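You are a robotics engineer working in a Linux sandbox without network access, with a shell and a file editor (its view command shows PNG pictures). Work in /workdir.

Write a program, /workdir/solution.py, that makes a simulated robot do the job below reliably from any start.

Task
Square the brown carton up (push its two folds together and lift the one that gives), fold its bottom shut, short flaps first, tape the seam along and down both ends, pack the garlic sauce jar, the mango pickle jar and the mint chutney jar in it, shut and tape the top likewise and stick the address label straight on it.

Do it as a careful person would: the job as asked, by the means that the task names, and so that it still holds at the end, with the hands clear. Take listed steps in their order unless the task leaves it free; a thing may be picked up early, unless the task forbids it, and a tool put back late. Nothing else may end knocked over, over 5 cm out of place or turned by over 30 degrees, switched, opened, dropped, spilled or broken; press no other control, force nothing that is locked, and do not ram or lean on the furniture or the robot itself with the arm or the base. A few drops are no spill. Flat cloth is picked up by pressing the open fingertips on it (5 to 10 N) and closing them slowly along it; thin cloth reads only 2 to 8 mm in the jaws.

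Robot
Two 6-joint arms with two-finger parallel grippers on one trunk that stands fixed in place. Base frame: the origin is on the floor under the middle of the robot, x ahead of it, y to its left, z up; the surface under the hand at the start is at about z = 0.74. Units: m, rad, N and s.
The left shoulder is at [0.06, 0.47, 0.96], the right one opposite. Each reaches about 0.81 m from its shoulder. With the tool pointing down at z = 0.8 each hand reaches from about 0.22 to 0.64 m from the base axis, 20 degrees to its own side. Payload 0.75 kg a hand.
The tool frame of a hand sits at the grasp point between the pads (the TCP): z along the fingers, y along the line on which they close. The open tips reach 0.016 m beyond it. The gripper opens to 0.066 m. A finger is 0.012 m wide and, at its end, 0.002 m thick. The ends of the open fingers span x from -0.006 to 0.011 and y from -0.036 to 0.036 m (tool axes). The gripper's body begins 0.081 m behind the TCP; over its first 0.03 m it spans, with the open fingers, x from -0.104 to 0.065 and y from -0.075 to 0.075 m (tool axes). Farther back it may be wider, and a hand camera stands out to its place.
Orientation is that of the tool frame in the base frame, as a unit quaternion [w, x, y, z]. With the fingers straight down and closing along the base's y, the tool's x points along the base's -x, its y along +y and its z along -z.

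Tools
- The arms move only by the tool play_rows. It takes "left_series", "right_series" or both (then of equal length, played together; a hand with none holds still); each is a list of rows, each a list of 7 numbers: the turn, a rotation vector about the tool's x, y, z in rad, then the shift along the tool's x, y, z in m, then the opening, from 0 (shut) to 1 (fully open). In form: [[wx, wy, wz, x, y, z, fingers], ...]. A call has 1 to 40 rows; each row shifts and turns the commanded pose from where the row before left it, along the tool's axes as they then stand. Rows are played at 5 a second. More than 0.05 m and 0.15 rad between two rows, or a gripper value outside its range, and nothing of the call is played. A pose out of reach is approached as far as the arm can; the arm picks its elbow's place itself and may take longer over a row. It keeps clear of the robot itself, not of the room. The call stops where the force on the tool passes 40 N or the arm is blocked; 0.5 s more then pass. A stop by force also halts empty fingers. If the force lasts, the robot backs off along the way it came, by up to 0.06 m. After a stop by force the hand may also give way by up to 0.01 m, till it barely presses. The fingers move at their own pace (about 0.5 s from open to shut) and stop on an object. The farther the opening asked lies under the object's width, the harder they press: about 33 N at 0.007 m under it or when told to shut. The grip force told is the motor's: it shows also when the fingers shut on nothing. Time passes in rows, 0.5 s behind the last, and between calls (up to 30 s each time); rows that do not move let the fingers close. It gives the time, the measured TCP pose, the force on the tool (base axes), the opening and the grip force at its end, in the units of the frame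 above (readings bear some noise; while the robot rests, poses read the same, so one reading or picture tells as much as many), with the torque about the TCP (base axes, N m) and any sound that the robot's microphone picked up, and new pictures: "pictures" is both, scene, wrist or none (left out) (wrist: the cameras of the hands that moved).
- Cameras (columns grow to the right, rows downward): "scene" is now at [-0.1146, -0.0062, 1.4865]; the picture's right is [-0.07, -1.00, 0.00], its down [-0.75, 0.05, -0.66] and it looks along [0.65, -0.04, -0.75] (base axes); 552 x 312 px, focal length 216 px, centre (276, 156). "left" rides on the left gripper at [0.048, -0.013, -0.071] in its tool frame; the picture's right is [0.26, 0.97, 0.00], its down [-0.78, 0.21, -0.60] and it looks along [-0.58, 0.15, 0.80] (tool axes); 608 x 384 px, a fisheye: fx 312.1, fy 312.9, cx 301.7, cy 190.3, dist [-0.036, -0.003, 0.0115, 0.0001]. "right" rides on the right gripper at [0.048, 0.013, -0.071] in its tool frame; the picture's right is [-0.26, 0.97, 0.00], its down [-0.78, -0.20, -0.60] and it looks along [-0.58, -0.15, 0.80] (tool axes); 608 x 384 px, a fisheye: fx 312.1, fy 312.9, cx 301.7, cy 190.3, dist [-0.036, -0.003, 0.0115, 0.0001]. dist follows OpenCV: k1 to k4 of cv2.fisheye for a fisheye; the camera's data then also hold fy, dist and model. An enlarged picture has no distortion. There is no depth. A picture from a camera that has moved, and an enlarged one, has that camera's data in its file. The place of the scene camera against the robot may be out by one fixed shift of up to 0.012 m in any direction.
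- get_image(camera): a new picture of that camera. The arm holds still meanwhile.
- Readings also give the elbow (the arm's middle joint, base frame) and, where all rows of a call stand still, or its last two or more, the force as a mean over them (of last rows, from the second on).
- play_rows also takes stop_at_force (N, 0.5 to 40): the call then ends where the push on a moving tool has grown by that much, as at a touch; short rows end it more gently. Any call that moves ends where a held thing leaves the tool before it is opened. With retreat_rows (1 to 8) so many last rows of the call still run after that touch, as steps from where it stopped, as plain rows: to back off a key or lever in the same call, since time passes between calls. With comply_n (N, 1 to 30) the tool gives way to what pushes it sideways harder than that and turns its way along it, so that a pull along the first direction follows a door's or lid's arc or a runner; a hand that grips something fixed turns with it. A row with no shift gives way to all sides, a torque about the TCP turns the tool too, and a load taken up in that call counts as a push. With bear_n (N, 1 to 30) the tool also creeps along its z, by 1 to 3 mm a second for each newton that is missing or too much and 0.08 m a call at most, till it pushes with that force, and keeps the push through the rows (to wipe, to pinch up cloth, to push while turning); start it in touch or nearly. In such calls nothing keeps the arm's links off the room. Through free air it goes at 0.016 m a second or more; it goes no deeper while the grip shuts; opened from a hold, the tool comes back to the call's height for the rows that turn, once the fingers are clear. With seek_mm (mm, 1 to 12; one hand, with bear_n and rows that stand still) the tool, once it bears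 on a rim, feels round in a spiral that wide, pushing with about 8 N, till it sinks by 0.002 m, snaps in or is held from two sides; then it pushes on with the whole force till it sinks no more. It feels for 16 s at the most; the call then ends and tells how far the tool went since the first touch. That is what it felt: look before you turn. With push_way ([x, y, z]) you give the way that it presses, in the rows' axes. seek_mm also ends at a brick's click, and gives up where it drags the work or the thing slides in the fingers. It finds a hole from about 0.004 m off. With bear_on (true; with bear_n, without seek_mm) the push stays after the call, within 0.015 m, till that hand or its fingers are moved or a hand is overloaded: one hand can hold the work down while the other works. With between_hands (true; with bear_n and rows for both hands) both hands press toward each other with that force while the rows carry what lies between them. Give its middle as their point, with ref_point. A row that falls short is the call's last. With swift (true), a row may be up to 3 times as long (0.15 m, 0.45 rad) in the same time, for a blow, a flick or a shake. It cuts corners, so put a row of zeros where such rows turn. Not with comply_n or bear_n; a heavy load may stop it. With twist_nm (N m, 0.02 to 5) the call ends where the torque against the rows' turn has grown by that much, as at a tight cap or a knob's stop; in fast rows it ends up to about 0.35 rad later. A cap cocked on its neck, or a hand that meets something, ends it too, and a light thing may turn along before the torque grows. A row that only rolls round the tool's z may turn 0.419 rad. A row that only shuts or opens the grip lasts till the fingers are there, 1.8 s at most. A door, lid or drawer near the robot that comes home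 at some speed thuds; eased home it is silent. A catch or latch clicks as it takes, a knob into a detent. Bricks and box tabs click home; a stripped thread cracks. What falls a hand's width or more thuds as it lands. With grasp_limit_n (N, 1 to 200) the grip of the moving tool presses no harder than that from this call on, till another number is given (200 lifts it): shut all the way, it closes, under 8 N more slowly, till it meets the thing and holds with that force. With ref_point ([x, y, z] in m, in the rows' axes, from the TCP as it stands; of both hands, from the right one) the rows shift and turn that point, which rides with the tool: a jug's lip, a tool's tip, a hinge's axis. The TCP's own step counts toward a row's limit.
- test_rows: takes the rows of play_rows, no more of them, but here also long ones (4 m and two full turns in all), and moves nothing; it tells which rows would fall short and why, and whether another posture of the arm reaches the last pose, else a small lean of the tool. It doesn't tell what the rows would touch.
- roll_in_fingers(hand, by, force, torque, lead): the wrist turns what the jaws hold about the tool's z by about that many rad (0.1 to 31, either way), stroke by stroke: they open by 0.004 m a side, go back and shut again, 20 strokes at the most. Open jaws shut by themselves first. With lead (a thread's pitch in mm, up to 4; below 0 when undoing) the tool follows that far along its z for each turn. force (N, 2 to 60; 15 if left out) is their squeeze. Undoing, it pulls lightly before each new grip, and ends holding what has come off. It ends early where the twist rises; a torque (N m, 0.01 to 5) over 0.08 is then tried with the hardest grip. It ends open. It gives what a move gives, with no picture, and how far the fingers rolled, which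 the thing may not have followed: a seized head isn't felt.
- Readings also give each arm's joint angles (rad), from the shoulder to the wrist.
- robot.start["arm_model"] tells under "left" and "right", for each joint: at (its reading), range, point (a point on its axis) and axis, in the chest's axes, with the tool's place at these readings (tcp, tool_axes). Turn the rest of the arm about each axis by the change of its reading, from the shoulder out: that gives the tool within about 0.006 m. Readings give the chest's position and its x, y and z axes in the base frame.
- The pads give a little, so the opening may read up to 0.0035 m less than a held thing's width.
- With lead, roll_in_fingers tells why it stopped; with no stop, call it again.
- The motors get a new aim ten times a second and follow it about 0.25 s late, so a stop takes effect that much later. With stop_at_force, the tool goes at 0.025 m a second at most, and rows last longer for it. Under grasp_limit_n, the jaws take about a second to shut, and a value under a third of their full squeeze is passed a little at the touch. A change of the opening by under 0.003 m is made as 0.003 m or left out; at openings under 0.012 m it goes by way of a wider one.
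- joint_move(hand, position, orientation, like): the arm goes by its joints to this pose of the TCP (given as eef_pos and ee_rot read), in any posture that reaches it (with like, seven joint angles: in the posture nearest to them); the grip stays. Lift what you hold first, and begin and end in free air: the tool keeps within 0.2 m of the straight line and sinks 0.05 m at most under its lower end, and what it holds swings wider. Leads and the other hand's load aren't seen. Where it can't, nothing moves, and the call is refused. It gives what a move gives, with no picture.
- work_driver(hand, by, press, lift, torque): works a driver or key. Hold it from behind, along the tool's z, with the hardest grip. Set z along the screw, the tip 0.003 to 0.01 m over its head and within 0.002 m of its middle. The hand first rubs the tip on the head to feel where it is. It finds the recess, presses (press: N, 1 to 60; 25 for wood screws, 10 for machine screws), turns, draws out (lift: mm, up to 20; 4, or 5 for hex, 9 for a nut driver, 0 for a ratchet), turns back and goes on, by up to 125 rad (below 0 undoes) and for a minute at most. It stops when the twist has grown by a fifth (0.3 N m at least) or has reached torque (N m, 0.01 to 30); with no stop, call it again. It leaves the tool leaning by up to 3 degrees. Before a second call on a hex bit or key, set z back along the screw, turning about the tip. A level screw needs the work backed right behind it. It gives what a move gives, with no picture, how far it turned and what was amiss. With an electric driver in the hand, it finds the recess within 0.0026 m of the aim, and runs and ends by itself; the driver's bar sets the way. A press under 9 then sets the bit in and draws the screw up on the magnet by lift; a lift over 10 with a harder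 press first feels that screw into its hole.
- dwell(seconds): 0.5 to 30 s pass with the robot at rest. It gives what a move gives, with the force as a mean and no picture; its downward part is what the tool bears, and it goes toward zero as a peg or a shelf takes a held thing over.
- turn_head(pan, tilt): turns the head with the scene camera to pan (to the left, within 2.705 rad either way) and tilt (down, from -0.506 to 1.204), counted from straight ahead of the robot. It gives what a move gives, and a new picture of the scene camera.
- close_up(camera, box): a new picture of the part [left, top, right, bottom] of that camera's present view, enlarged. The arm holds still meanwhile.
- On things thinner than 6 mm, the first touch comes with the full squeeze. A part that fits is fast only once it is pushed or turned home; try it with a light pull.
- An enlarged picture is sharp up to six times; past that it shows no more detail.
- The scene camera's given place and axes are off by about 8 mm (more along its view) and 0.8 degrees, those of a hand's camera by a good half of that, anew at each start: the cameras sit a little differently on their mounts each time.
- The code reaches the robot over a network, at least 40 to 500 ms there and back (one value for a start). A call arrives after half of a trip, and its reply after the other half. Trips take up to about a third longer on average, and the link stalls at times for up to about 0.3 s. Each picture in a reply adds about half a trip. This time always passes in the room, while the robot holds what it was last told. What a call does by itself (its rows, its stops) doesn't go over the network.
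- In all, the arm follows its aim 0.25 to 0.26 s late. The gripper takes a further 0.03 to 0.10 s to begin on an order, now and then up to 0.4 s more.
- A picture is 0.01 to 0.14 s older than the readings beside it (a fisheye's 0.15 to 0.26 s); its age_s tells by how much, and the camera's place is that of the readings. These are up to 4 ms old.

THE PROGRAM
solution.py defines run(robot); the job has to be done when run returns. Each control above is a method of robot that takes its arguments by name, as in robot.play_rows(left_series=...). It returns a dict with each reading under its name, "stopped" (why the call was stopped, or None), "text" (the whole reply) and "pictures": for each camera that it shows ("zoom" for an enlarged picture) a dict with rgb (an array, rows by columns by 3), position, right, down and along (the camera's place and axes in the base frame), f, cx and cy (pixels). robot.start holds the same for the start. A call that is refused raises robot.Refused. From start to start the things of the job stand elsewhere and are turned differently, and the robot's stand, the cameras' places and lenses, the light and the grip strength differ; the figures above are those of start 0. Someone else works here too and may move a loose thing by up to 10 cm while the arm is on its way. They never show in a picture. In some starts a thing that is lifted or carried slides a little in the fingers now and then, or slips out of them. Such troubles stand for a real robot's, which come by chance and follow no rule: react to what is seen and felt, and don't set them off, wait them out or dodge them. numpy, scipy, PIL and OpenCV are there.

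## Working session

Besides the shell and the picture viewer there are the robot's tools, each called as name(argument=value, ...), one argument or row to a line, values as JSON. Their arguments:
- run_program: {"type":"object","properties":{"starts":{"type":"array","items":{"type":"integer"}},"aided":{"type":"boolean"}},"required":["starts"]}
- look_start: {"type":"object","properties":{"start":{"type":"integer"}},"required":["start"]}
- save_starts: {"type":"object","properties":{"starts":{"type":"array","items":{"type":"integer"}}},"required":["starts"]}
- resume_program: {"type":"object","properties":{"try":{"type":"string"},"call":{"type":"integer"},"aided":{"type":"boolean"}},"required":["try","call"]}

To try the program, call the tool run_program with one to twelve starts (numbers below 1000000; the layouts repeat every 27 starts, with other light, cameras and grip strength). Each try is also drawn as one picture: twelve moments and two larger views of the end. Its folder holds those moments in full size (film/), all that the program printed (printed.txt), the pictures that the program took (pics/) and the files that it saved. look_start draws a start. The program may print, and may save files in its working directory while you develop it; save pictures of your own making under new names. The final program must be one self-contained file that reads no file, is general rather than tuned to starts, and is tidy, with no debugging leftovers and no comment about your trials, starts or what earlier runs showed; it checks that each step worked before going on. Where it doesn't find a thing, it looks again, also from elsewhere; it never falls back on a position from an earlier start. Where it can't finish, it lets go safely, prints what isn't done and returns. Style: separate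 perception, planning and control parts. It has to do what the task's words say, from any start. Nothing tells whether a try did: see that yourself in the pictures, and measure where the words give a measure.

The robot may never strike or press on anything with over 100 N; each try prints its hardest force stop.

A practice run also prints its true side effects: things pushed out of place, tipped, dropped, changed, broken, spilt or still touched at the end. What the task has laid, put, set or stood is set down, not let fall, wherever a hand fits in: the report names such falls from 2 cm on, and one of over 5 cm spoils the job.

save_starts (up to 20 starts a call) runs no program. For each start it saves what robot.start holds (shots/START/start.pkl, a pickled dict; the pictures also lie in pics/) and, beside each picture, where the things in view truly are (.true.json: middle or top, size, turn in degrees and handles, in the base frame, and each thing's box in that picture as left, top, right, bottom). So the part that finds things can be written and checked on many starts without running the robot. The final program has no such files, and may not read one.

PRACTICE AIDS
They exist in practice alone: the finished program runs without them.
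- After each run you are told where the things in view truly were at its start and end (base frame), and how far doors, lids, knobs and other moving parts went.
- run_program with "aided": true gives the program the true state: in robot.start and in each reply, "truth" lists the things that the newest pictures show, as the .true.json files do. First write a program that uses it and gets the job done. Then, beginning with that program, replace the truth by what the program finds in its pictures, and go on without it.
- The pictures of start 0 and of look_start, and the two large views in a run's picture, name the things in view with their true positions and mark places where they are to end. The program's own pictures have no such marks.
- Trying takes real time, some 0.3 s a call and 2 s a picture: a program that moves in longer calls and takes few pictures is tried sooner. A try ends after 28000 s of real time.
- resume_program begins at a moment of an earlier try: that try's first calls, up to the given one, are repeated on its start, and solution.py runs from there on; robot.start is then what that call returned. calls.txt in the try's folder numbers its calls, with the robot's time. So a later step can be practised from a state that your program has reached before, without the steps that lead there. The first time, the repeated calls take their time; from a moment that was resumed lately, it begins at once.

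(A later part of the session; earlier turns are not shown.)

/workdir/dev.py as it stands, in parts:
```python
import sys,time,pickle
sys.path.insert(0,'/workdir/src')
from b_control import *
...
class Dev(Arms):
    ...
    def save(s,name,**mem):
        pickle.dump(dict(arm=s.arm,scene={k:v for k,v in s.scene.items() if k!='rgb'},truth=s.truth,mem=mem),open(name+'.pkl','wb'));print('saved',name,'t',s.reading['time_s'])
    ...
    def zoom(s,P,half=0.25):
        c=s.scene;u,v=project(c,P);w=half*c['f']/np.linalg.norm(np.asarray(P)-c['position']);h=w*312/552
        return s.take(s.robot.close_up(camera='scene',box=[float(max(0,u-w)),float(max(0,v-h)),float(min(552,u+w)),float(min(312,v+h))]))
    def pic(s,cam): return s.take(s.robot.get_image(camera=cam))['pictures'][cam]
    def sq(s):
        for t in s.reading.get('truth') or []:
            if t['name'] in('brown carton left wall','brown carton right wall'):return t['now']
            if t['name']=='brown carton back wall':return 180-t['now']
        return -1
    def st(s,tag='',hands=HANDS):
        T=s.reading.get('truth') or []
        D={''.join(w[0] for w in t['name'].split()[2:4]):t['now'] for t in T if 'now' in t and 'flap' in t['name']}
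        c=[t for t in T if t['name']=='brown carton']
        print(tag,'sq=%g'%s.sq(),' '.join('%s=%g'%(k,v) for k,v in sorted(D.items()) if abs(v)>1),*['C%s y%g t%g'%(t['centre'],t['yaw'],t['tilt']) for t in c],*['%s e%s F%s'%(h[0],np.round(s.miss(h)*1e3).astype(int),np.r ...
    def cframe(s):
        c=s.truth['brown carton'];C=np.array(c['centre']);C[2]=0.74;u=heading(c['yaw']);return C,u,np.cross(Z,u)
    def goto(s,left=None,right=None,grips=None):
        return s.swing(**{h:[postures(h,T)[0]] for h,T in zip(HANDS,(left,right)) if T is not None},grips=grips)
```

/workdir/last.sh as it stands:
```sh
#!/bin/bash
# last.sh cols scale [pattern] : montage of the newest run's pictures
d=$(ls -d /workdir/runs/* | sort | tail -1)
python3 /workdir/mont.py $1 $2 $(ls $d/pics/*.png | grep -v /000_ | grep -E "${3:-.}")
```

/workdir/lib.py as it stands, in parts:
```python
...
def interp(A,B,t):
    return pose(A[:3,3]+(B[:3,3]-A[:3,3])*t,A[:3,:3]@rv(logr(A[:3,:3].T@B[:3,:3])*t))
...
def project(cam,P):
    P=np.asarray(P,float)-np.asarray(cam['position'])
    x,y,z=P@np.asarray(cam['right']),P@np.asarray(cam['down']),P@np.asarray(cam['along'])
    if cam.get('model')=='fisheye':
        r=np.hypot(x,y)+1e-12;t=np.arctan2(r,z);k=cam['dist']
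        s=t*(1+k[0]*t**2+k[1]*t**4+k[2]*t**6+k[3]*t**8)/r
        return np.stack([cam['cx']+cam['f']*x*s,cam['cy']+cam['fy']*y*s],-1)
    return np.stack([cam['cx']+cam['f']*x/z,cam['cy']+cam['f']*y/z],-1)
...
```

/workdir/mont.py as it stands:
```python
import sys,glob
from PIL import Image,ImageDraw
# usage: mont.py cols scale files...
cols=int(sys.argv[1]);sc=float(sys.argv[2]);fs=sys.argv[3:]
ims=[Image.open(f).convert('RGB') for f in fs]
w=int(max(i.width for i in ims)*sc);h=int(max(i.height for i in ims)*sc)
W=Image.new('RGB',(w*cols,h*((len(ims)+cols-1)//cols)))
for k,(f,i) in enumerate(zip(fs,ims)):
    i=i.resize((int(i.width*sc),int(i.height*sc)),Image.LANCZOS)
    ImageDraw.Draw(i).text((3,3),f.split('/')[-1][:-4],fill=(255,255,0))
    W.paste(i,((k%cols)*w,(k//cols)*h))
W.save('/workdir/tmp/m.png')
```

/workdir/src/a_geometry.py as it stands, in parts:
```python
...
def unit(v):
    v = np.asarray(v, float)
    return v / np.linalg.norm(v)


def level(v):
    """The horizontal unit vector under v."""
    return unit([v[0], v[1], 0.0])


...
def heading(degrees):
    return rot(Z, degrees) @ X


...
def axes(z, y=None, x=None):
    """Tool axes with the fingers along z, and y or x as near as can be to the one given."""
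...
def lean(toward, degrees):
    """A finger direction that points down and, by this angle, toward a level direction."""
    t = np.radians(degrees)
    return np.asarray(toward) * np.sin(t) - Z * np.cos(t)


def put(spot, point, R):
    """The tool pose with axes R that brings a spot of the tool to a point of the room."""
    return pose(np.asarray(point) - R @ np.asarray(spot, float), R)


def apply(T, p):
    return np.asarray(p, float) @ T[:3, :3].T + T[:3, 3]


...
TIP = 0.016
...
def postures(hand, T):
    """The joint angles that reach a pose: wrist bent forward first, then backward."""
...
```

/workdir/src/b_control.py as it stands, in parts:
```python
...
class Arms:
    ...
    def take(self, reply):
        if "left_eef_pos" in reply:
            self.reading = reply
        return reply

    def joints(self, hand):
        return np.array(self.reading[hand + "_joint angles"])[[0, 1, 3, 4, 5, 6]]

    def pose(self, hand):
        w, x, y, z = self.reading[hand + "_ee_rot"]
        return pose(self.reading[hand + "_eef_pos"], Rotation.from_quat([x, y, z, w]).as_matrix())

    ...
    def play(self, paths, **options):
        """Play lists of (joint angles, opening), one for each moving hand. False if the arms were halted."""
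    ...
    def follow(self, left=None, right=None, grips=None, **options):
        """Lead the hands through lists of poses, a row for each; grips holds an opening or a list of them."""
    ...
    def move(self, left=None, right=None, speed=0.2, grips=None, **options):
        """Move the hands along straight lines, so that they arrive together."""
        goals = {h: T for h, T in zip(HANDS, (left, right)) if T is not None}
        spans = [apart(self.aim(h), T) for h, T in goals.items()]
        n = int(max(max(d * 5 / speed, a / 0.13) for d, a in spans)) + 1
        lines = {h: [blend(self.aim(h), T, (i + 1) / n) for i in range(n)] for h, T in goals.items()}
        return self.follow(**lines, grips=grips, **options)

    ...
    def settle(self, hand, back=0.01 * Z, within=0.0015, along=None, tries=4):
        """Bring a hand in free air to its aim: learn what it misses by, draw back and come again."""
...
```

run_program(
  starts=[0],
  aided=true,
)

```text
start 0: the program ran to its end; ended at 21 s after 21 calls; force stops 0; side effects: none; picture: runs/021_start0/film.png
truly, at the start (base frame, m): brown carton middle [0.442, -0.068, 0.742], turned -69.0 degrees; garlic sauce jar middle [0.42, 0.348, 0.782], turned -90.0 degrees; brown carton inside top [0.401, -0.085, 0.813], turned -69.0 degrees; mango pickle jar middle [0.42, 0.268, 0.782], turned -90.0 degrees; mint chutney jar middle [0.42, 0.188, 0.782], turned -90.0 degrees; address label middle [0.56, 0.224, 0.815], turned -101.0 degrees; brown carton left bottom flap middle [0.353, -0.066, 0.748], turned to 0.0 degrees (shut 90.0, open 0.0); brown carton front bottom flap middle [0.362, -0.1, 0.742], turned to 0.0 degrees (shut 90.0, open 0.0); brown carton left wall middle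 [0.429, -0.036, 0.748], turned to 2.0 degrees (shut 90.0, open 0.0); brown carton left top flap middle [0.506, -0.006, 0.748], turned to 0.0 degrees (shut 90.0, open 0.0); brown carton front top flap middle [0.523, -0.037, 0.742], turned to 0.0 degrees (shut 90.0, open 0.0); brown carton back bottom flap middle [0.413, -0.23, 0.751], turned to 0.0 degrees (shut 90.0, open 0.0); brown carton back wall middle [0.493, -0.199, 0.751], turned to 178.0 degrees (shut 90.0, open 0.0); preserves board middle [0.42, 0.268, 0.744], turned -90.0 degrees; brown carton back top flap middle [0.574, -0.167, 0.751], turned to 0.0 degrees (shut 90.0, open 0.0); label feeder middle [0.592, 0.217, 0.777], turned -101.0 degrees
truly, at the end (base frame, m): brown carton middle [0.439, -0.059, 0.742], turned -68.0 degrees; garlic sauce jar middle [0.42, 0.348, 0.782], turned -90.0 degrees; brown carton inside top [0.397, -0.076, 0.813], turned -68.0 degrees; mango pickle jar middle [0.42, 0.268, 0.782], turned -90.0 degrees; mint chutney jar middle [0.42, 0.188, 0.782], turned -90.0 degrees; address label middle [0.56, 0.224, 0.815], turned -101.0 degrees; brown carton back wall middle [0.49, -0.189, 0.751], turned to 178.0 degrees (shut 90.0, open 0.0); brown carton left wall middle [0.426, -0.027, 0.748], turned to 2.0 degrees (shut 90.0, open 0.0); brown carton back top flap middle [0.571, -0.157, 0.751], turned to 0.0 degrees (shut 90.0, open 0.0); brown carton back bottom flap middle [0.41, -0.221, 0.751], turned to 0.0 degrees (shut 90.0, open 0.0); brown carton left top flap middle [0.502, 0.004, 0.748], turned to 0.0 degrees (shut 90.0, open 0.0); brown carton left bottom flap middle [0.349, -0.057, 0.748], turned to 0.0 degrees (shut 90.0, open 0.0); brown carton front top flap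 middle [0.519, -0.027, 0.742], turned to 0.0 degrees (shut 90.0, open 0.0); brown carton front bottom flap middle [0.358, -0.091, 0.742], turned to 0.0 degrees (shut 90.0, open 0.0); preserves board middle [0.42, 0.268, 0.744], turned -90.0 degrees; red tape gun middle [0.477, -0.486, 0.769], turned 16.0 degrees
truly, parts that move: brown carton left bottom flap turns from 90 (shut) to 0 (open) degrees: 0 at the start, 0 to 0 on the way, 0 at the end; brown carton front bottom flap turns from 90 (shut) to 0 (open) degrees: 0 at the start, 0 to 0 on the way, 0 at the end; brown carton left wall turns from 90 (shut) to 0 (open) degrees: 2 at the start, 2 to 2 on the way, 2 at the end; brown carton left top flap turns from 90 (shut) to 0 (open) degrees: 0 at the start, 0 to 0 on the way, 0 at the end; brown carton front top flap turns from 90 (shut) to 0 (open) degrees: 0 at the start, 0 to 0 on the way, 0 at the end; brown carton back bottom flap turns from 90 (shut) to 0 (open) degrees: 0 at the start, 0 to 0 on the way, 0 at the end; brown carton back wall turns from 90 (shut) to 0 (open) degrees: 178 at the start, 178 to 178 on the way, 178 at the end; brown carton back top flap turns from 90 (shut) to 0 (open) degrees: 0 at the start, 0 to 0 on the way, 0 at the end
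down sq=2  C[0.442, -0.068, 0.742] y-69 t0 l e[0 0 0] F[ 3 -4  4] r e[ 2 -1  0] F[4 1 4]
touch sq=2  C[0.442, -0.068, 0.742] y-69 t0 l e[-1  1  7] F[-5  8 16] r e[ 2 -2  5] F[-1 -1 10]
0.0032923995133737893 -0.003168115869571775
h sq=2  C[0.442, -0.068, 0.742] y-69 t0 l e[-1  1  3] F[ 2 -2 -6] r e[-2  0  1] F[2 0 5]
settled sq=2  C[0.442, -0.068, 0.742] y-69 t0 l e[-1  1  3] F[ 2 -2 -7] r e[-3 -1  0] F[-14  -3   4]
in 0 d=0.3632 sq=2  C[0.442, -0.068, 0.742] y-69 t0 l e[-1  1  4] F[ 2 -2 -5] r e[0 0 0] F[ 7  2 -7]
in 0.015 d=0.3499 sq=2  C[0.439, -0.059, 0.742] y-68 t0 l e[-1  1  4] F[ 3 -3 -5] r e[ 4 -1  3] F[18  4 -6]
in 0.025 d=0.3386 sq=2  C[0.439, -0.059, 0.742] y-68 t0 l e[-1  0  4] F[ 1 -3 -5] r e[3 0 4] F[14  4 -8]
in 0.032 d=0.3315 sq=2  C[0.439, -0.059, 0.742] y-68 t0 l e[-1  0  5] F[ 2 -2 -5] r e[3 0 3] F[11  4 -7]
in 0.04 d=0.3239 sq=2  C[0.439, -0.059, 0.742] y-68 t0 l e[-1  0  5] F[ 3 -3 -5] r e[3 0 2] F[10  3 -7]
in 0.05 d=0.3144 sq=2  C[0.439, -0.059, 0.742] y-68 t0 l e[0 0 5] F[ 3 -2 -5] r e[3 0 4] F[16  6 -7]
in 0.06 d=0.3042 sq=2  C[0.439, -0.059, 0.742] y-68 t0 l e[0 0 5] F[ 2 -4 -4] r e[4 0 5] F[ 6  1 -4]
saved popped t 20.5
```

```bash
cd /workdir; cat >> src/b_control.py <<'E'

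    def rest(self, *hands):
        """Let hands stay where they are, held by their joints' friction and pressing on nothing."""
        for h in hands:
            self.arm[h].aim, self.arm[h].way = self.joints(h), np.zeros(6)
        self.play({h: [(self.arm[h].aim, self.arm[h].opening)] for h in hands})
E
cat > solution.py <<'E'
import sys
sys.path.insert(0,'/workdir')
from dev import *
def run(robot):
    b=Dev(robot)
    C,u,a=b.cframe()
    A=C-0.105*u;F=C+0.245*u
    RL=lambda t:axes(lean(u,t),x=-u);RR=lambda t:axes(lean(-u,t),y=-u)
    SL=[-0.006,0,TIP];SR=[0.0,-0.033,TIP]
    L=lambda d,z,t=12:put(SL,A+d*u+z*Z,RL(t));R=lambda d,z,t=20:put(SR,F-d*u+z*Z,RR(t))
    dist=lambda:np.linalg.norm(apply(b.pose('left'),SL)-apply(b.pose('right'),SR))
    b.goto(L(-0.012,0.15),R(-0.012,0.15),grips={'left':0.4})
    b.move(L(-0.012,0.02),R(-0.012,0.02));b.st('down')
    b.move(L(-0.012,-0.003),R(-0.012,-0.007),speed=0.04);b.st('touch')
    zl=apply(b.pose('left'),SL)[2]-0.74;zr=apply(b.pose('right'),SR)[2]-0.74;print(zl,zr)
    b.move(left=L(-0.012,zl-0.002),right=R(-0.012,zr+0.02),speed=0.1)
    b.move(right=R(-0.01,zr+0.0087),speed=0.03);b.st('h')
    b.settle('right',along=Z,within=0.001);b.st('settled')
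    b.rest('right');print('z',apply(b.pose('right'),SR)[2]-0.74-zr)
    b.move(left=L(0.02,zl-0.002),speed=0.03);b.st('slid d=%.4f'%dist());print('z',apply(b.pose('right'),SR)[2]-0.74-zr)
    b.rest('left')
    b.pic('left');b.pic('right')
    for d,z in ((0.0,0.012),(0.008,0.016),(0.016,0.02),(0.024,0.025),(0.032,0.03),(0.04,0.03)):
        b.move(right=R(d,zr+z),speed=0.03)
        b.st('in %g d=%.4f'%(d,dist()))
        if b.sq()>5 or b.halted:break
    b.zoom(C+0.07*u,0.3);b.pic('left');b.pic('right')
    b.save('popped',C=C,u=u,zl=zl,zr=zr)
E
```

```text
(no output)
```

run_program(
  starts=[0],
  aided=true,
)

```text
start 0: the program ran to its end; ended at 23 s after 22 calls; force stops 0; side effects: carton is still touched; carton back is still touched; carton left is still touched; picture: runs/022_start0/film.png
truly, at the start (base frame, m): brown carton middle [0.442, -0.068, 0.742], turned -69.0 degrees; garlic sauce jar middle [0.42, 0.348, 0.782], turned -90.0 degrees; brown carton inside top [0.401, -0.085, 0.813], turned -69.0 degrees; mango pickle jar middle [0.42, 0.268, 0.782], turned -90.0 degrees; mint chutney jar middle [0.42, 0.188, 0.782], turned -90.0 degrees; address label middle [0.56, 0.224, 0.815], turned -101.0 degrees; brown carton left bottom flap middle [0.353, -0.066, 0.748], turned to 0.0 degrees (shut 90.0, open 0.0); brown carton front bottom flap middle [0.362, -0.1, 0.742], turned to 0.0 degrees (shut 90.0, open 0.0); brown carton left wall middle [0.429, -0.036, 0.748], turned to 2.0 degrees (shut 90.0, open 0.0); brown carton left top flap middle [0.506, -0.006, 0.748], turned to 0.0 degrees (shut 90.0, open 0.0); brown carton front top flap middle [0.523, -0.037, 0.742], turned to 0.0 degrees (shut 90.0, open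 0.0); brown carton back bottom flap middle [0.413, -0.23, 0.751], turned to 0.0 degrees (shut 90.0, open 0.0); brown carton back wall middle [0.493, -0.199, 0.751], turned to 178.0 degrees (shut 90.0, open 0.0); preserves board middle [0.42, 0.268, 0.744], turned -90.0 degrees; brown carton back top flap middle [0.574, -0.167, 0.751], turned to 0.0 degrees (shut 90.0, open 0.0); label feeder middle [0.592, 0.217, 0.777], turned -101.0 degrees
truly, at the end (base frame, m): brown carton middle [0.454, -0.073, 0.742], turned -71.0 degrees; garlic sauce jar middle [0.42, 0.348, 0.782], turned -90.0 degrees; brown carton inside top [0.412, -0.087, 0.813], turned -71.0 degrees; mango pickle jar middle [0.42, 0.268, 0.782], turned -90.0 degrees; mint chutney jar middle [0.42, 0.188, 0.782], turned -90.0 degrees; address label middle [0.56, 0.224, 0.815], turned -101.0 degrees; brown carton left wall middle [0.442, -0.038, 0.756], turned to 8.7 degrees (shut 90.0, open 0.0); brown carton back wall middle [0.499, -0.203, 0.767], turned to 171.3 degrees (shut 90.0, open 0.0); brown carton right bottom flap middle [0.433, -0.264, 0.752], turned to -0.0 degrees (shut 90.0, open 0.0); brown carton left bottom flap middle [0.364, -0.065, 0.756], turned to 0.0 degrees (shut 90.0, open 0.0); brown carton left top flap middle [0.52, -0.012, 0.756], turned to 0.0 degrees (shut 90.0, open 0.0); brown carton back top flap middle [0.581, -0.175, 0.767], turned to 0.0 degrees (shut 90.0, open 0.0); brown carton back bottom flap middle [0.417, -0.231, 0.767], turned to 0.0 degrees (shut 90.0, open 0.0); brown carton front bottom flap middle [0.372, -0.101, 0.742], turned to 0.0 degrees (shut 90.0, open 0.0); brown carton front top flap middle [0.536, -0.044, 0.742], turned to 0.0 degrees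 (shut 90.0, open 0.0); red tape gun middle [0.477, -0.486, 0.769], turned 16.0 degrees
truly, parts that move: brown carton left bottom flap turns from 90 (shut) to 0 (open) degrees: 0 at the start, 0 to 0 on the way, 0 at the end; brown carton front bottom flap turns from 90 (shut) to 0 (open) degrees: 0 at the start, 0 to 0 on the way, 0 at the end; brown carton left wall turns from 90 (shut) to 0 (open) degrees: 2 at the start, 2 to 8.7 on the way, 8.7 at the end; brown carton left top flap turns from 90 (shut) to 0 (open) degrees: 0 at the start, 0 to 0 on the way, 0 at the end; brown carton front top flap turns from 90 (shut) to 0 (open) degrees: 0 at the start, 0 to 0 on the way, 0 at the end; brown carton back bottom flap turns from 90 (shut) to 0 (open) degrees: 0 at the start, 0 to 0 on the way, 0 at the end; brown carton back wall turns from 90 (shut) to 0 (open) degrees: 178 at the start, 171.3 to 178 on the way, 171.3 at the end; brown carton back top flap turns from 90 (shut) to 0 (open) degrees: 0 at the start, 0 to 0 on the way, 0 at the end
down sq=2  C[0.442, -0.068, 0.742] y-69 t0 l e[ 0 -1  0] F[ 3 -4  4] r e[4 0 1] F[-2  0  4]
touch sq=2  C[0.442, -0.068, 0.742] y-69 t0 l e[0 0 6] F[-1  3 16] r e[ 3 -1  4] F[6 1 8]
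0.0030917761416197065 -0.0031084532553889987
h sq=2  C[0.442, -0.068, 0.742] y-69 t0 l e[-1  0  3] F[ 7 -8 -7] r e[-1  1  1] F[ 2 -1  5]
settled sq=2  C[0.442, -0.068, 0.742] y-69 t0 l e[0 0 4] F[ 6 -7 -6] r e[-2 -1 -1] F[-2  0  4]
z 0.007931355170351151
slid d=0.3455 sq=2  C[0.448, -0.08, 0.742] y-70 t0 l e[1 4 2] F[-12  17   3] r e[ 0 -2  1] F[-10  -2   0]
z 0.008482161264432464
in 0 d=0.3440 sq=2  C[0.454, -0.078, 0.742] y-70 t0 l e[0 0 0] F[ 10 -13  -1] r e[  5 -10  -1] F[ 8 -3 -8]
in 0.008 d=0.3437 sq=2  C[0.454, -0.076, 0.744] y-71 t1 l e[4 3 0] F[ 7 -5  1] r e[  7 -15   1] F[23 -4 -6]
in 0.016 d=0.3439 sq=2.2  C[0.454, -0.074, 0.745] y-71 t2 l e[5 6 0] F[4 1 2] r e[ 10 -20   0] F[22 -7 -7]
in 0.024 d=0.3430 sq=8.3  C[0.454, -0.073, 0.742] y-71 t0 l e[6 7 0] F[4 1 3] r e[ 12 -26  -1] F[ 13 -11  -8]
saved popped t 22.3
```

```bash
cd /workdir
cat > solution.py <<'E'
import sys
sys.path.insert(0,'/workdir')
from dev import *
def run(robot):
    b=Dev(robot,'/workdir/runs/022_start0/popped.pkl')
    u=b.mem['u'];zl=b.mem['zl'];zr=b.mem['zr']
    RL=lambda t:axes(lean(u,t),x=-u);RR=lambda t:axes(lean(-u,t),y=-u)
    SL=[-0.006,0,TIP];SR=[0.0,-0.033,TIP]
    dist=lambda:np.linalg.norm(apply(b.pose('left'),SL)-apply(b.pose('right'),SR))
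    A=apply(b.pose('left'),SL);F=apply(b.pose('right'),SR);v=level(F-A);print(dist(),v,u)
    err=dist()-0.349
    def both(th,ph,pre):
        t,p=np.radians([th,ph])
        D=A+0.21*v+Z*np.interp(ph,[0,10],[0,0.01])
        a=D+0.21*(-np.cos(p)*v+np.sin(p)*Z);c=D+0.14*(np.cos(t-p)*v+np.sin(t-p)*Z)+Z*(zr-zl+0.003)
        c=c+(pre-err)*unit(a-c)
        return put(SL,a,RL(max(12,th-ph-28))),put(SR,c,RR(max(20,ph+15)))
    last=np.array([10,0,0.02])
    for goal in ((25,0,0.008),(45,10,0.006),(70,22,0.005),(95,30,0.005),(125,38,0.005),(110,35,0),(95,30,0),(80,25,0),(65,10,0)):
        P=[both(*(last+(np.array(goal)-last)*k/6)) for k in range(1,7)];last=np.array(goal)
        b.follow(left=[p[0] for p in P],right=[p[1] for p in P])
        b.st('%s d=%.4f'%(goal,dist()))
        if goal[0] in(70,125,95,65):b.zoom(A+0.14*v+0.1*Z,0.35)
E
```

```text
(no output)
```

resume_program(
  try="022_start0",
  call=22,
  aided=true,
)

```text
start 0: the program ran to its end; ended at 42 s after 14 calls; force stops 0; side effects: none; picture: runs/023_start0/film.png
truly, at the start (base frame, m): brown carton middle [0.442, -0.068, 0.742], turned -69.0 degrees; garlic sauce jar middle [0.42, 0.348, 0.782], turned -90.0 degrees; brown carton inside top [0.401, -0.085, 0.813], turned -69.0 degrees; mango pickle jar middle [0.42, 0.268, 0.782], turned -90.0 degrees; mint chutney jar middle [0.42, 0.188, 0.782], turned -90.0 degrees; address label middle [0.56, 0.224, 0.815], turned -101.0 degrees; brown carton left bottom flap middle [0.353, -0.066, 0.748], turned to 0.0 degrees (shut 90.0, open 0.0); brown carton front bottom flap middle [0.362, -0.1, 0.742], turned to 0.0 degrees (shut 90.0, open 0.0); brown carton left wall middle [0.429, -0.036, 0.748], turned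 to 2.0 degrees (shut 90.0, open 0.0); brown carton left top flap middle [0.506, -0.006, 0.748], turned to 0.0 degrees (shut 90.0, open 0.0); brown carton front top flap middle [0.523, -0.037, 0.742], turned to 0.0 degrees (shut 90.0, open 0.0); brown carton back bottom flap middle [0.413, -0.23, 0.751], turned to 0.0 degrees (shut 90.0, open 0.0); brown carton back wall middle [0.493, -0.199, 0.751], turned to 178.0 degrees (shut 90.0, open 0.0); preserves board middle [0.42, 0.268, 0.744], turned -90.0 degrees; brown carton back top flap middle [0.574, -0.167, 0.751], turned to 0.0 degrees (shut 90.0, open 0.0); label feeder middle [0.592, 0.217, 0.777], turned -101.0 degrees
truly, at the end (base frame, m): brown carton middle [0.472, -0.112, 0.742], turned -62.0 degrees; garlic sauce jar middle [0.42, 0.348, 0.782], turned -90.0 degrees; brown carton inside top [0.432, -0.132, 0.813], turned -62.0 degrees; mango pickle jar middle [0.42, 0.268, 0.782], turned -90.0 degrees; mint chutney jar middle [0.42, 0.188, 0.782], turned -90.0 degrees; address label middle [0.56, 0.224, 0.815], turned -101.0 degrees; brown carton back wall middle [0.504, -0.173, 0.867], turned to 119.7 degrees (shut 90.0, open 0.0); brown carton left wall middle [0.438, -0.048, 0.805], turned to 60.3 degrees (shut 90.0, open 0.0); brown carton back bottom flap middle [0.427, -0.213, 0.867], turned to 0.0 degrees (shut 90.0, open 0.0); brown carton right wall middle [0.537, -0.237, 0.804], turned to 60.3 degrees (shut 90.0, open 0.0); brown carton left top flap middle [0.512, -0.01, 0.805], turned to 0.0 degrees (shut 90.0, open 0.0); brown carton right bottom flap middle [0.464, -0.275, 0.803], turned to -0.0 degrees (shut 90.0, open 0.0); brown carton back top flap middle [0.58, -0.133, 0.867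], turned to 0.0 degrees (shut 90.0, open 0.0); brown carton left bottom flap middle [0.365, -0.086, 0.805], turned to 0.0 degrees (shut 90.0, open 0.0); brown carton right top flap middle [0.61, -0.199, 0.803], turned to -0.0 degrees (shut 90.0, open 0.0); brown carton front top flap middle [0.548, -0.072, 0.742], turned to 0.1 degrees (shut 90.0, open 0.0)
truly, parts that move: brown carton left bottom flap turns from 90 (shut) to 0 (open) degrees: 0 at the start, 0 to 0 on the way, 0 at the end; brown carton front bottom flap turns from 90 (shut) to 0 (open) degrees: 0 at the start, 0 to 0.5 on the way, 0.5 at the end; brown carton left wall turns from 90 (shut) to 0 (open) degrees: 2 at the start, 2 to 124.4 on the way, 60.3 at the end; brown carton left top flap turns from 90 (shut) to 0 (open) degrees: 0 at the start, 0 to 0 on the way, 0 at the end; brown carton front top flap turns from 90 (shut) to 0 (open) degrees: 0 at the start, 0 to 0.1 on the way, 0.1 at the end; brown carton back bottom flap turns from 90 (shut) to 0 (open) degrees: 0 at the start, 0 to 0 on the way, 0 at the end; brown carton back wall turns from 90 (shut) to 0 (open) degrees: 178 at the start, 55.6 to 178 on the way, 119.7 at the end; brown carton back top flap turns from 90 (shut) to 0 (open) degrees: 0 at the start, 0 to 0 on the way, 0 at the end
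0.34323983487242116 [ 0.3333 -0.9428  0.    ] [ 0.3584 -0.9336  0.    ]
(25, 0, 0.008) d=0.3437 sq=7  C[0.456, -0.069, 0.754] y-71 t7 l e[4 4 0] F[ 11 -10  -5] r e[  6 -12   0] F[-1 -4 -8]
(45, 10, 0.006) d=0.3432 sq=6.9  C[0.455, -0.064, 0.788] y-71 t6 l e[  1  11 -11] F[ -5  11 -11] r e[  8 -16   1] F[ 0 -7 -8]
(70, 22, 0.005) d=0.2920 sq=65.1  C[0.461, -0.079, 0.793] y-70 t18 l e[ 3  4 -2] F[ 14 -15  -5] r e[ 6 -8  5] F[-14  -6  -1]
(95, 30, 0.005) d=0.2398 sq=93.3  C[0.466, -0.086, 0.805] y-67 t27 l e[ 1  3 -2] F[ 12 -13  -5] r e[ 5 -5  3] F[12  2 -6]
(125, 38, 0.005) d=0.1688 sq=124.4  C[0.467, -0.096, 0.818] y-68 t35 l e[1 2 0] F[ 1 -2  4] r e[ 4 -4  0] F[ 5 -2  5]
(110, 35, 0) d=0.2050 sq=109.2  C[0.467, -0.094, 0.815] y-66 t33 l e[-1 -1  2] F[-8  9 -1] r e[ 2 -3  0] F[-17  -4  -3]
(95, 30, 0) d=0.2421 sq=92.3  C[0.465, -0.087, 0.805] y-66 t27 l e[-1  0 -2] F[-11  12   1] r e[ 4 -4  0] F[-2  0 -8]
(80, 25, 0) d=0.2703 sq=60.3  C[0.472, -0.112, 0.742] y-62 t0 l e[-1  0 -1] F[-12  15   0] r e[ 4 -2  3] F[4 0 2]
(65, 10, 0) d=0.2923 sq=60.3  C[0.472, -0.112, 0.742] y-62 t0 l e[0 0 2] F[ 2 -4  5] r e[3 0 3] F[ 5  0 -5]
```

```bash
cd /workdir
python3 - <<'E'
s=open('solution.py').read()
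i=s.index('    for goal in')
s=s[:i]+'''    for goal in ((25,0,0.016),(45,10,0.012),(70,22,0.006),(95,30,0.005),(125,38,0.005),(140,40,0.005),(155,42,0.005),(140,40,0),(125,38,0),(110,35,0),(100,30,0),(90,25,0),(70,20,0)):
        P=[both(*(last+(np.array(goal)-last)*k/5)) for k in range(1,6)];last=np.array(goal)
        b.follow(left=[p[0] for p in P],right=[p[1] for p in P])
        b.st('%s d=%.4f'%(goal,dist()))
        if goal[0] in(155,100,70):b.zoom(A+0.14*v+0.15*Z,0.4)
    b.take(robot.dwell(seconds=10));b.st('later')
'''
s=s.replace("RL(max(12,th-ph-28))","RL(np.clip(th-ph-28,12,88))")
open('solution.py','w').write(s)
E
```

```text
(no output)
```

resume_program(
  try="022_start0",
  call=22,
  aided=true,
)

```text
start 0: the program ran to its end; ended at 57 s after 18 calls; force stops 0; side effects: carton back is still touched; picture: runs/024_start0/film.png
truly, at the start (base frame, m): brown carton middle [0.442, -0.068, 0.742], turned -69.0 degrees; garlic sauce jar middle [0.42, 0.348, 0.782], turned -90.0 degrees; brown carton inside top [0.401, -0.085, 0.813], turned -69.0 degrees; mango pickle jar middle [0.42, 0.268, 0.782], turned -90.0 degrees; mint chutney jar middle [0.42, 0.188, 0.782], turned -90.0 degrees; address label middle [0.56, 0.224, 0.815], turned -101.0 degrees; brown carton left bottom flap middle [0.353, -0.066, 0.748], turned to 0.0 degrees (shut 90.0, open 0.0); brown carton front bottom flap middle [0.362, -0.1, 0.742], turned to 0.0 degrees (shut 90.0, open 0.0); brown carton left wall middle [0.429, -0.036, 0.748], turned to 2.0 degrees (shut 90.0, open 0.0); brown carton left top flap middle [0.506, -0.006, 0.748], turned to 0.0 degrees (shut 90.0, open 0.0); brown carton front top flap middle [0.523, -0.037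, 0.742], turned to 0.0 degrees (shut 90.0, open 0.0); brown carton back bottom flap middle [0.413, -0.23, 0.751], turned to 0.0 degrees (shut 90.0, open 0.0); brown carton back wall middle [0.493, -0.199, 0.751], turned to 178.0 degrees (shut 90.0, open 0.0); preserves board middle [0.42, 0.268, 0.744], turned -90.0 degrees; brown carton back top flap middle [0.574, -0.167, 0.751], turned to 0.0 degrees (shut 90.0, open 0.0); label feeder middle [0.592, 0.217, 0.777], turned -101.0 degrees
truly, at the end (base frame, m): brown carton middle [0.47, -0.101, 0.742], turned -65.0 degrees; garlic sauce jar middle [0.42, 0.348, 0.782], turned -90.0 degrees; brown carton inside top [0.43, -0.119, 0.813], turned -65.0 degrees; mango pickle jar middle [0.42, 0.268, 0.782], turned -90.0 degrees; mint chutney jar middle [0.42, 0.188, 0.782], turned -90.0 degrees; address label middle [0.56, 0.224, 0.815], turned -101.0 degrees; brown carton left wall middle [0.442, -0.039, 0.803], turned to 56.2 degrees (shut 90.0, open 0.0); brown carton back wall middle [0.502, -0.172, 0.862], turned to 123.8 degrees (shut 90.0, open 0.0); brown carton right wall middle [0.531, -0.233, 0.801], turned to 56.2 degrees (shut 90.0, open 0.0); brown carton left top flap middle [0.517, -0.005, 0.803], turned to 0.0 degrees (shut 90.0, open 0.0); brown carton back bottom flap middle [0.424, -0.207, 0.862], turned to 0.0 degrees (shut 90.0, open 0.0); brown carton left bottom flap middle [0.367, -0.074, 0.803], turned to 0.0 degrees (shut 90.0, open 0.0); brown carton right bottom flap middle [0.456, -0.267, 0.801], turned to -0.0 degrees (shut 90.0, open 0.0); brown carton back top flap middle [0.581, -0.136, 0.862], turned to 0.0 degrees (shut 90.0, open 0.0); brown carton right top flap middle [0.606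, -0.199, 0.801], turned to -0.0 degrees (shut 90.0, open 0.0); brown carton front top flap middle [0.549, -0.065, 0.742], turned to 0.1 degrees (shut 90.0, open 0.0)
truly, parts that move: brown carton left bottom flap turns from 90 (shut) to 0 (open) degrees: 0 at the start, 0 to 0 on the way, 0 at the end; brown carton front bottom flap turns from 90 (shut) to 0 (open) degrees: 0 at the start, 0 to 0.6 on the way, 0.6 at the end; brown carton left wall turns from 90 (shut) to 0 (open) degrees: 2 at the start, 2 to 135.1 on the way, 56.2 at the end; brown carton left top flap turns from 90 (shut) to 0 (open) degrees: 0 at the start, 0 to 0 on the way, 0 at the end; brown carton front top flap turns from 90 (shut) to 0 (open) degrees: 0 at the start, 0 to 0.1 on the way, 0.1 at the end; brown carton back bottom flap turns from 90 (shut) to 0 (open) degrees: 0 at the start, 0 to 0 on the way, 0 at the end; brown carton back wall turns from 90 (shut) to 0 (open) degrees: 178 at the start, 45 to 178 on the way, 123.8 at the end; brown carton back top flap turns from 90 (shut) to 0 (open) degrees: 0 at the start, 0 to 0 on the way, 0 at the end
0.34271932451512216 [ 0.3335 -0.9428  0.    ] [ 0.3584 -0.9336  0.    ]
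(25, 0, 0.016) d=0.3432 sq=9.1  C[0.457, -0.068, 0.752] y-71 t6 l e[4 4 0] F[ 12 -12  -4] r e[  9 -18   1] F[  0 -10  -8]
(45, 10, 0.012) d=0.3434 sq=9.1  C[0.455, -0.062, 0.785] y-71 t6 l e[  1  13 -13] F[ -4  10 -11] r e[ 10 -20   1] F[-1 -8 -7]
(70, 22, 0.006) d=0.2894 sq=66.6  C[0.461, -0.077, 0.795] y-70 t19 l e[ 3  4 -2] F[ 14 -15  -4] r e[ 6 -7  5] F[-11  -4   0]
(95, 30, 0.005) d=0.2412 sq=92.5  C[0.463, -0.085, 0.806] y-69 t27 l e[ 1  4 -2] F[ 13 -13  -5] r e[ 5 -6  2] F[ 6 -1 -7]
(125, 38, 0.005) d=0.1698 sq=124.1  C[0.467, -0.096, 0.819] y-68 t35 l e[ 2  3 -1] F[ 1 -2  3] r e[ 4 -5  0] F[ 6 -1  5]
(140, 40, 0.005) d=0.1440 sq=135  C[0.47, -0.098, 0.819] y-69 t36 l e[ 4  5 -4] F[0 1 4] r e[  9 -12  -1] F[ 6 -6  5]
(155, 42, 0.005) d=0.1449 sq=135.1  C[0.477, -0.092, 0.811] y-68 t38 l e[  9  14 -14] F[-16  29   6] r e[ 27 -36  -4] F[  7 -22   5]
(140, 40, 0) d=0.1438 sq=135  C[0.467, -0.1, 0.82] y-69 t35 l e[ 2  4 -4] F[ -4   8 -10] r e[ 5 -9 -1] F[-3 -4 -7]
(125, 38, 0) d=0.1703 sq=123.9  C[0.466, -0.098, 0.819] y-68 t35 l e[-1  0  0] F[-1  3 -8] r e[ 2 -2  0] F[-2 -1 -8]
(110, 35, 0) d=0.2056 sq=109.1  C[0.468, -0.093, 0.816] y-66 t32 l e[1 1 2] F[-7  8 -3] r e[ 3 -2  3] F[-9 -1 -5]
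(100, 30, 0) d=0.2261 sq=79  C[0.479, -0.12, 0.742] y-63 t0 l e[ 0 -1  2] F[-8  8  2] r e[ 3 -1  2] F[ 8  2 -4]
(90, 25, 0) d=0.2478 sq=79  C[0.479, -0.12, 0.742] y-63 t0 l e[-1  0  0] F[-11  12   2] r e[ 3 -1  2] F[-1 -1 -6]
(70, 20, 0) d=0.2877 sq=58.3  C[0.471, -0.104, 0.742] y-65 t0 l e[-1  0  0] F[-12  14   0] r e[ 4 -3  3] F[5 0 8]
later sq=56.2  C[0.47, -0.101, 0.742] y-65 t0 l e[-1 -1  0] F[-6  7  1] r e[ 3 -4  0] F[ 0 -1  6]
```

```bash
cd /workdir; ./last.sh 2 1.0
```

```text
(no output)
```

View /workdir/tmp/m.png

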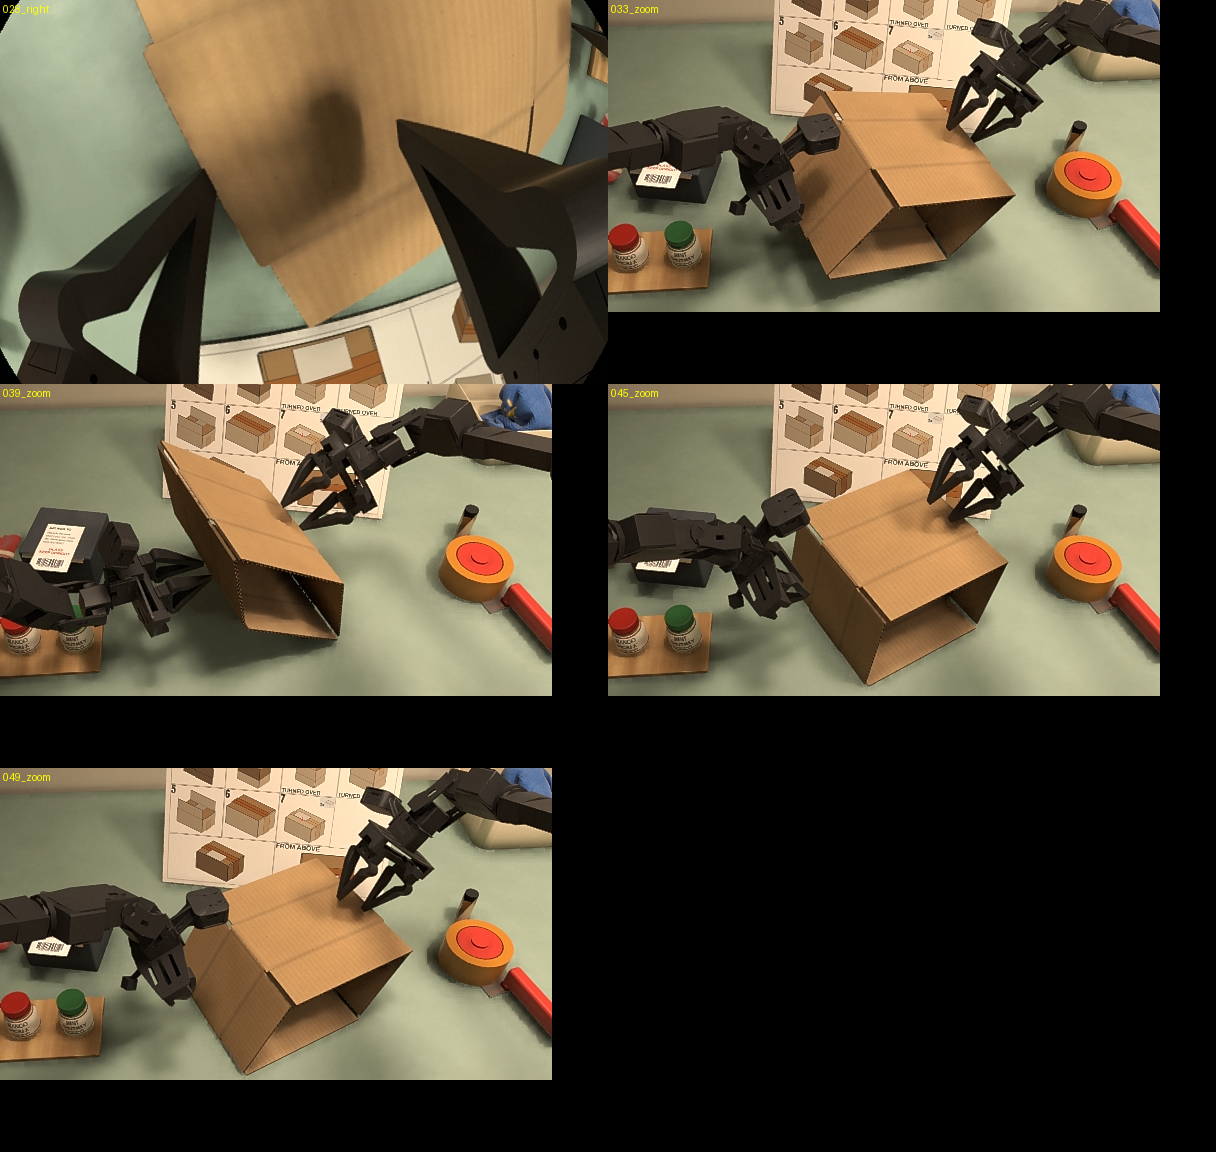

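```bash
cd /workdir
cp solution.py tmp/exp_vlift.py; cp runs/022_start0/solution.py tmp/exp_pop.py
cat > solution.py <<'E'
import sys
sys.path.insert(0,'/workdir')
from dev import *
def campose(h,pos,along,up):
    m=1 if h=='right' else -1
    Rt=np.column_stack([unit([-0.26*m,0.97,0]),unit([-0.78,-0.2*m,-0.6]),unit([-0.58,-0.15*m,0.8])])
    al=unit(along);dn=unit(-np.asarray(up)+al*(al@up));Rw=np.column_stack([np.cross(dn,al),dn,al])
    U,_,V=np.linalg.svd(Rw@Rt.T)
    return put([0.048,0.013*m,-0.071],pos,U@V)
def run(robot):
    b=Dev(robot)
    c=np.array([0.477,-0.486,0.769]);g=heading(16);l=np.cross(Z,g)
    for pos,tgt in ((c+0.22*Z-0.0*g,c),(c+0.2*Z+0.10*g,c+0.10*g),(c+0.17*Z+0.06*g+0.14*l,c+0.1*g),(c+0.15*Z-0.07*g+0.14*l,c-0.07*g),(c+0.15*Z+0.08*g-0.14*l,c+0.1*g)):
        T=campose('right',pos,tgt-pos,-g)
        print(T[:3,3],T[:3,2],postures('right',T)[:1])
        b.goto(right=T,grips={'right':1})
        cam=b.pic('right');u,v=project(cam,tgt);w=130
        robot.close_up(camera='right',box=[max(0,u-w),max(0,v-w*384/608),min(608,u+w),min(384,v+w*384/608)])
    print(b.truth['red tape gun'])
E
```

```text
(no output)
```

run_program(
  starts=[0],
  aided=true,
)

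```text
start 0: the program crashed; ended at 6 s after 5 calls; force stops 0; side effects: none; picture: runs/025_start0/film.png
truly, at the start (base frame, m): brown carton middle [0.442, -0.068, 0.742], turned -69.0 degrees; garlic sauce jar middle [0.42, 0.348, 0.782], turned -90.0 degrees; brown carton inside top [0.401, -0.085, 0.813], turned -69.0 degrees; mango pickle jar middle [0.42, 0.268, 0.782], turned -90.0 degrees; mint chutney jar middle [0.42, 0.188, 0.782], turned -90.0 degrees; address label middle [0.56, 0.224, 0.815], turned -101.0 degrees; brown carton left bottom flap middle [0.353, -0.066, 0.748], turned to 0.0 degrees (shut 90.0, open 0.0); brown carton front bottom flap middle [0.362, -0.1, 0.742], turned to 0.0 degrees (shut 90.0, open 0.0); brown carton left wall middle [0.429, -0.036, 0.748], turned to 2.0 degrees (shut 90.0, open 0.0); brown carton left top flap middle [0.506, -0.006, 0.748], turned to 0.0 degrees (shut 90.0, open 0.0); brown carton front top flap middle [0.523, -0.037, 0.742], turned to 0.0 degrees (shut 90.0, open 0.0); brown carton back bottom flap middle [0.413, -0.23, 0.751], turned to 0.0 degrees (shut 90.0, open 0.0); brown carton back wall middle [0.493, -0.199, 0.751], turned to 178.0 degrees (shut 90.0, open 0.0); preserves board middle [0.42, 0.268, 0.744], turned -90.0 degrees; brown carton back top flap middle [0.574, -0.167, 0.751], turned to 0.0 degrees (shut 90.0, open 0.0); label feeder middle [0.592, 0.217, 0.777], turned -101.0 degrees
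truly, at the end (base frame, m): brown carton middle [0.442, -0.068, 0.742], turned -69.0 degrees; garlic sauce jar middle [0.42, 0.348, 0.782], turned -90.0 degrees; brown carton inside top [0.401, -0.085, 0.813], turned -69.0 degrees; mango pickle jar middle [0.42, 0.268, 0.782], turned -90.0 degrees; mint chutney jar middle [0.42, 0.188, 0.782], turned -90.0 degrees; address label middle [0.56, 0.224, 0.815], turned -101.0 degrees; red tape gun middle [0.477, -0.486, 0.769], turned 16.0 degrees; brown carton right wall middle [0.506, -0.232, 0.744], turned to 2.0 degrees (shut 90.0, open 0.0); brown carton back bottom flap middle [0.413, -0.23, 0.751], turned to 0.0 degrees (shut 90.0, open 0.0); preserves board middle [0.42, 0.268, 0.744], turned -90.0 degrees; brown carton back wall middle [0.493, -0.199, 0.751], turned to 178.0 degrees (shut 90.0, open 0.0); brown carton right top flap middle [0.583, -0.201, 0.744], turned to -0.0 degrees (shut 90.0, open 0.0); label feeder middle [0.592, 0.217, 0.777], turned -101.0 degrees; brown carton back top flap middle [0.574, -0.167, 0.751], turned to 0.0 degrees (shut 90.0, open 0.0); red napkin middle [0.628, 0.426, 0.755], its own corners [[0.659, 0.46, 0.741], [0.709, 0.41, 0.741], [0.672, 0.348, 0.741], [0.536, 0.502, 0.741]], 32% lying open; brown carton front bottom flap middle [0.362, -0.1, 0.742], turned to 0.0 degrees (shut 90.0, open 0.0)
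truly, parts that move: brown carton left bottom flap turns from 90 (shut) to 0 (open) degrees: 0 at the start, 0 to 0 on the way, 0 at the end; brown carton front bottom flap turns from 90 (shut) to 0 (open) degrees: 0 at the start, 0 to 0 on the way, 0 at the end; brown carton left wall turns from 90 (shut) to 0 (open) degrees: 2 at the start, 2 to 2 on the way, 2 at the end; brown carton left top flap turns from 90 (shut) to 0 (open) degrees: 0 at the start, 0 to 0 on the way, 0 at the end; brown carton front top flap turns from 90 (shut) to 0 (open) degrees: 0 at the start, 0 to 0 on the way, 0 at the end; brown carton back bottom flap turns from 90 (shut) to 0 (open) degrees: 0 at the start, 0 to 0 on the way, 0 at the end; brown carton back wall turns from 90 (shut) to 0 (open) degrees: 178 at the start, 178 to 178 on the way, 178 at the end; brown carton back top flap turns from 90 (shut) to 0 (open) degrees: 0 at the start, 0 to 0 on the way, 0 at the end
[ 0.4745 -0.4871  0.9024] [-0.5754 -0.1645 -0.8012] [array([ 0.0298,  0.7149,  1.1426, -0.1566,  1.9069, -0.5102])]
[ 0.5707 -0.4595  0.8824] [-0.5754 -0.1645 -0.8012] []
Traceback (most recent call last):
  File "solution.py", line 16, in run
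    b.goto(right=T,grips={'right':1})
    ~~~~~~^^^^^^^^^^^^^^^^^^^^^^^^^^^
  File "/workdir/dev.py", line 39, in goto
    return s.swing(**{h:[postures(h,T)[0]] for h,T in zip(HANDS,(left,right)) if T is not None},grips=grips)
                         ~~~~~~~~~~~~~^^^
IndexError: list index out of range
```

```bash
cd /workdir; ./last.sh 2 1.0 'zoom|003_right|004_right'
```

```text
(no output)
```

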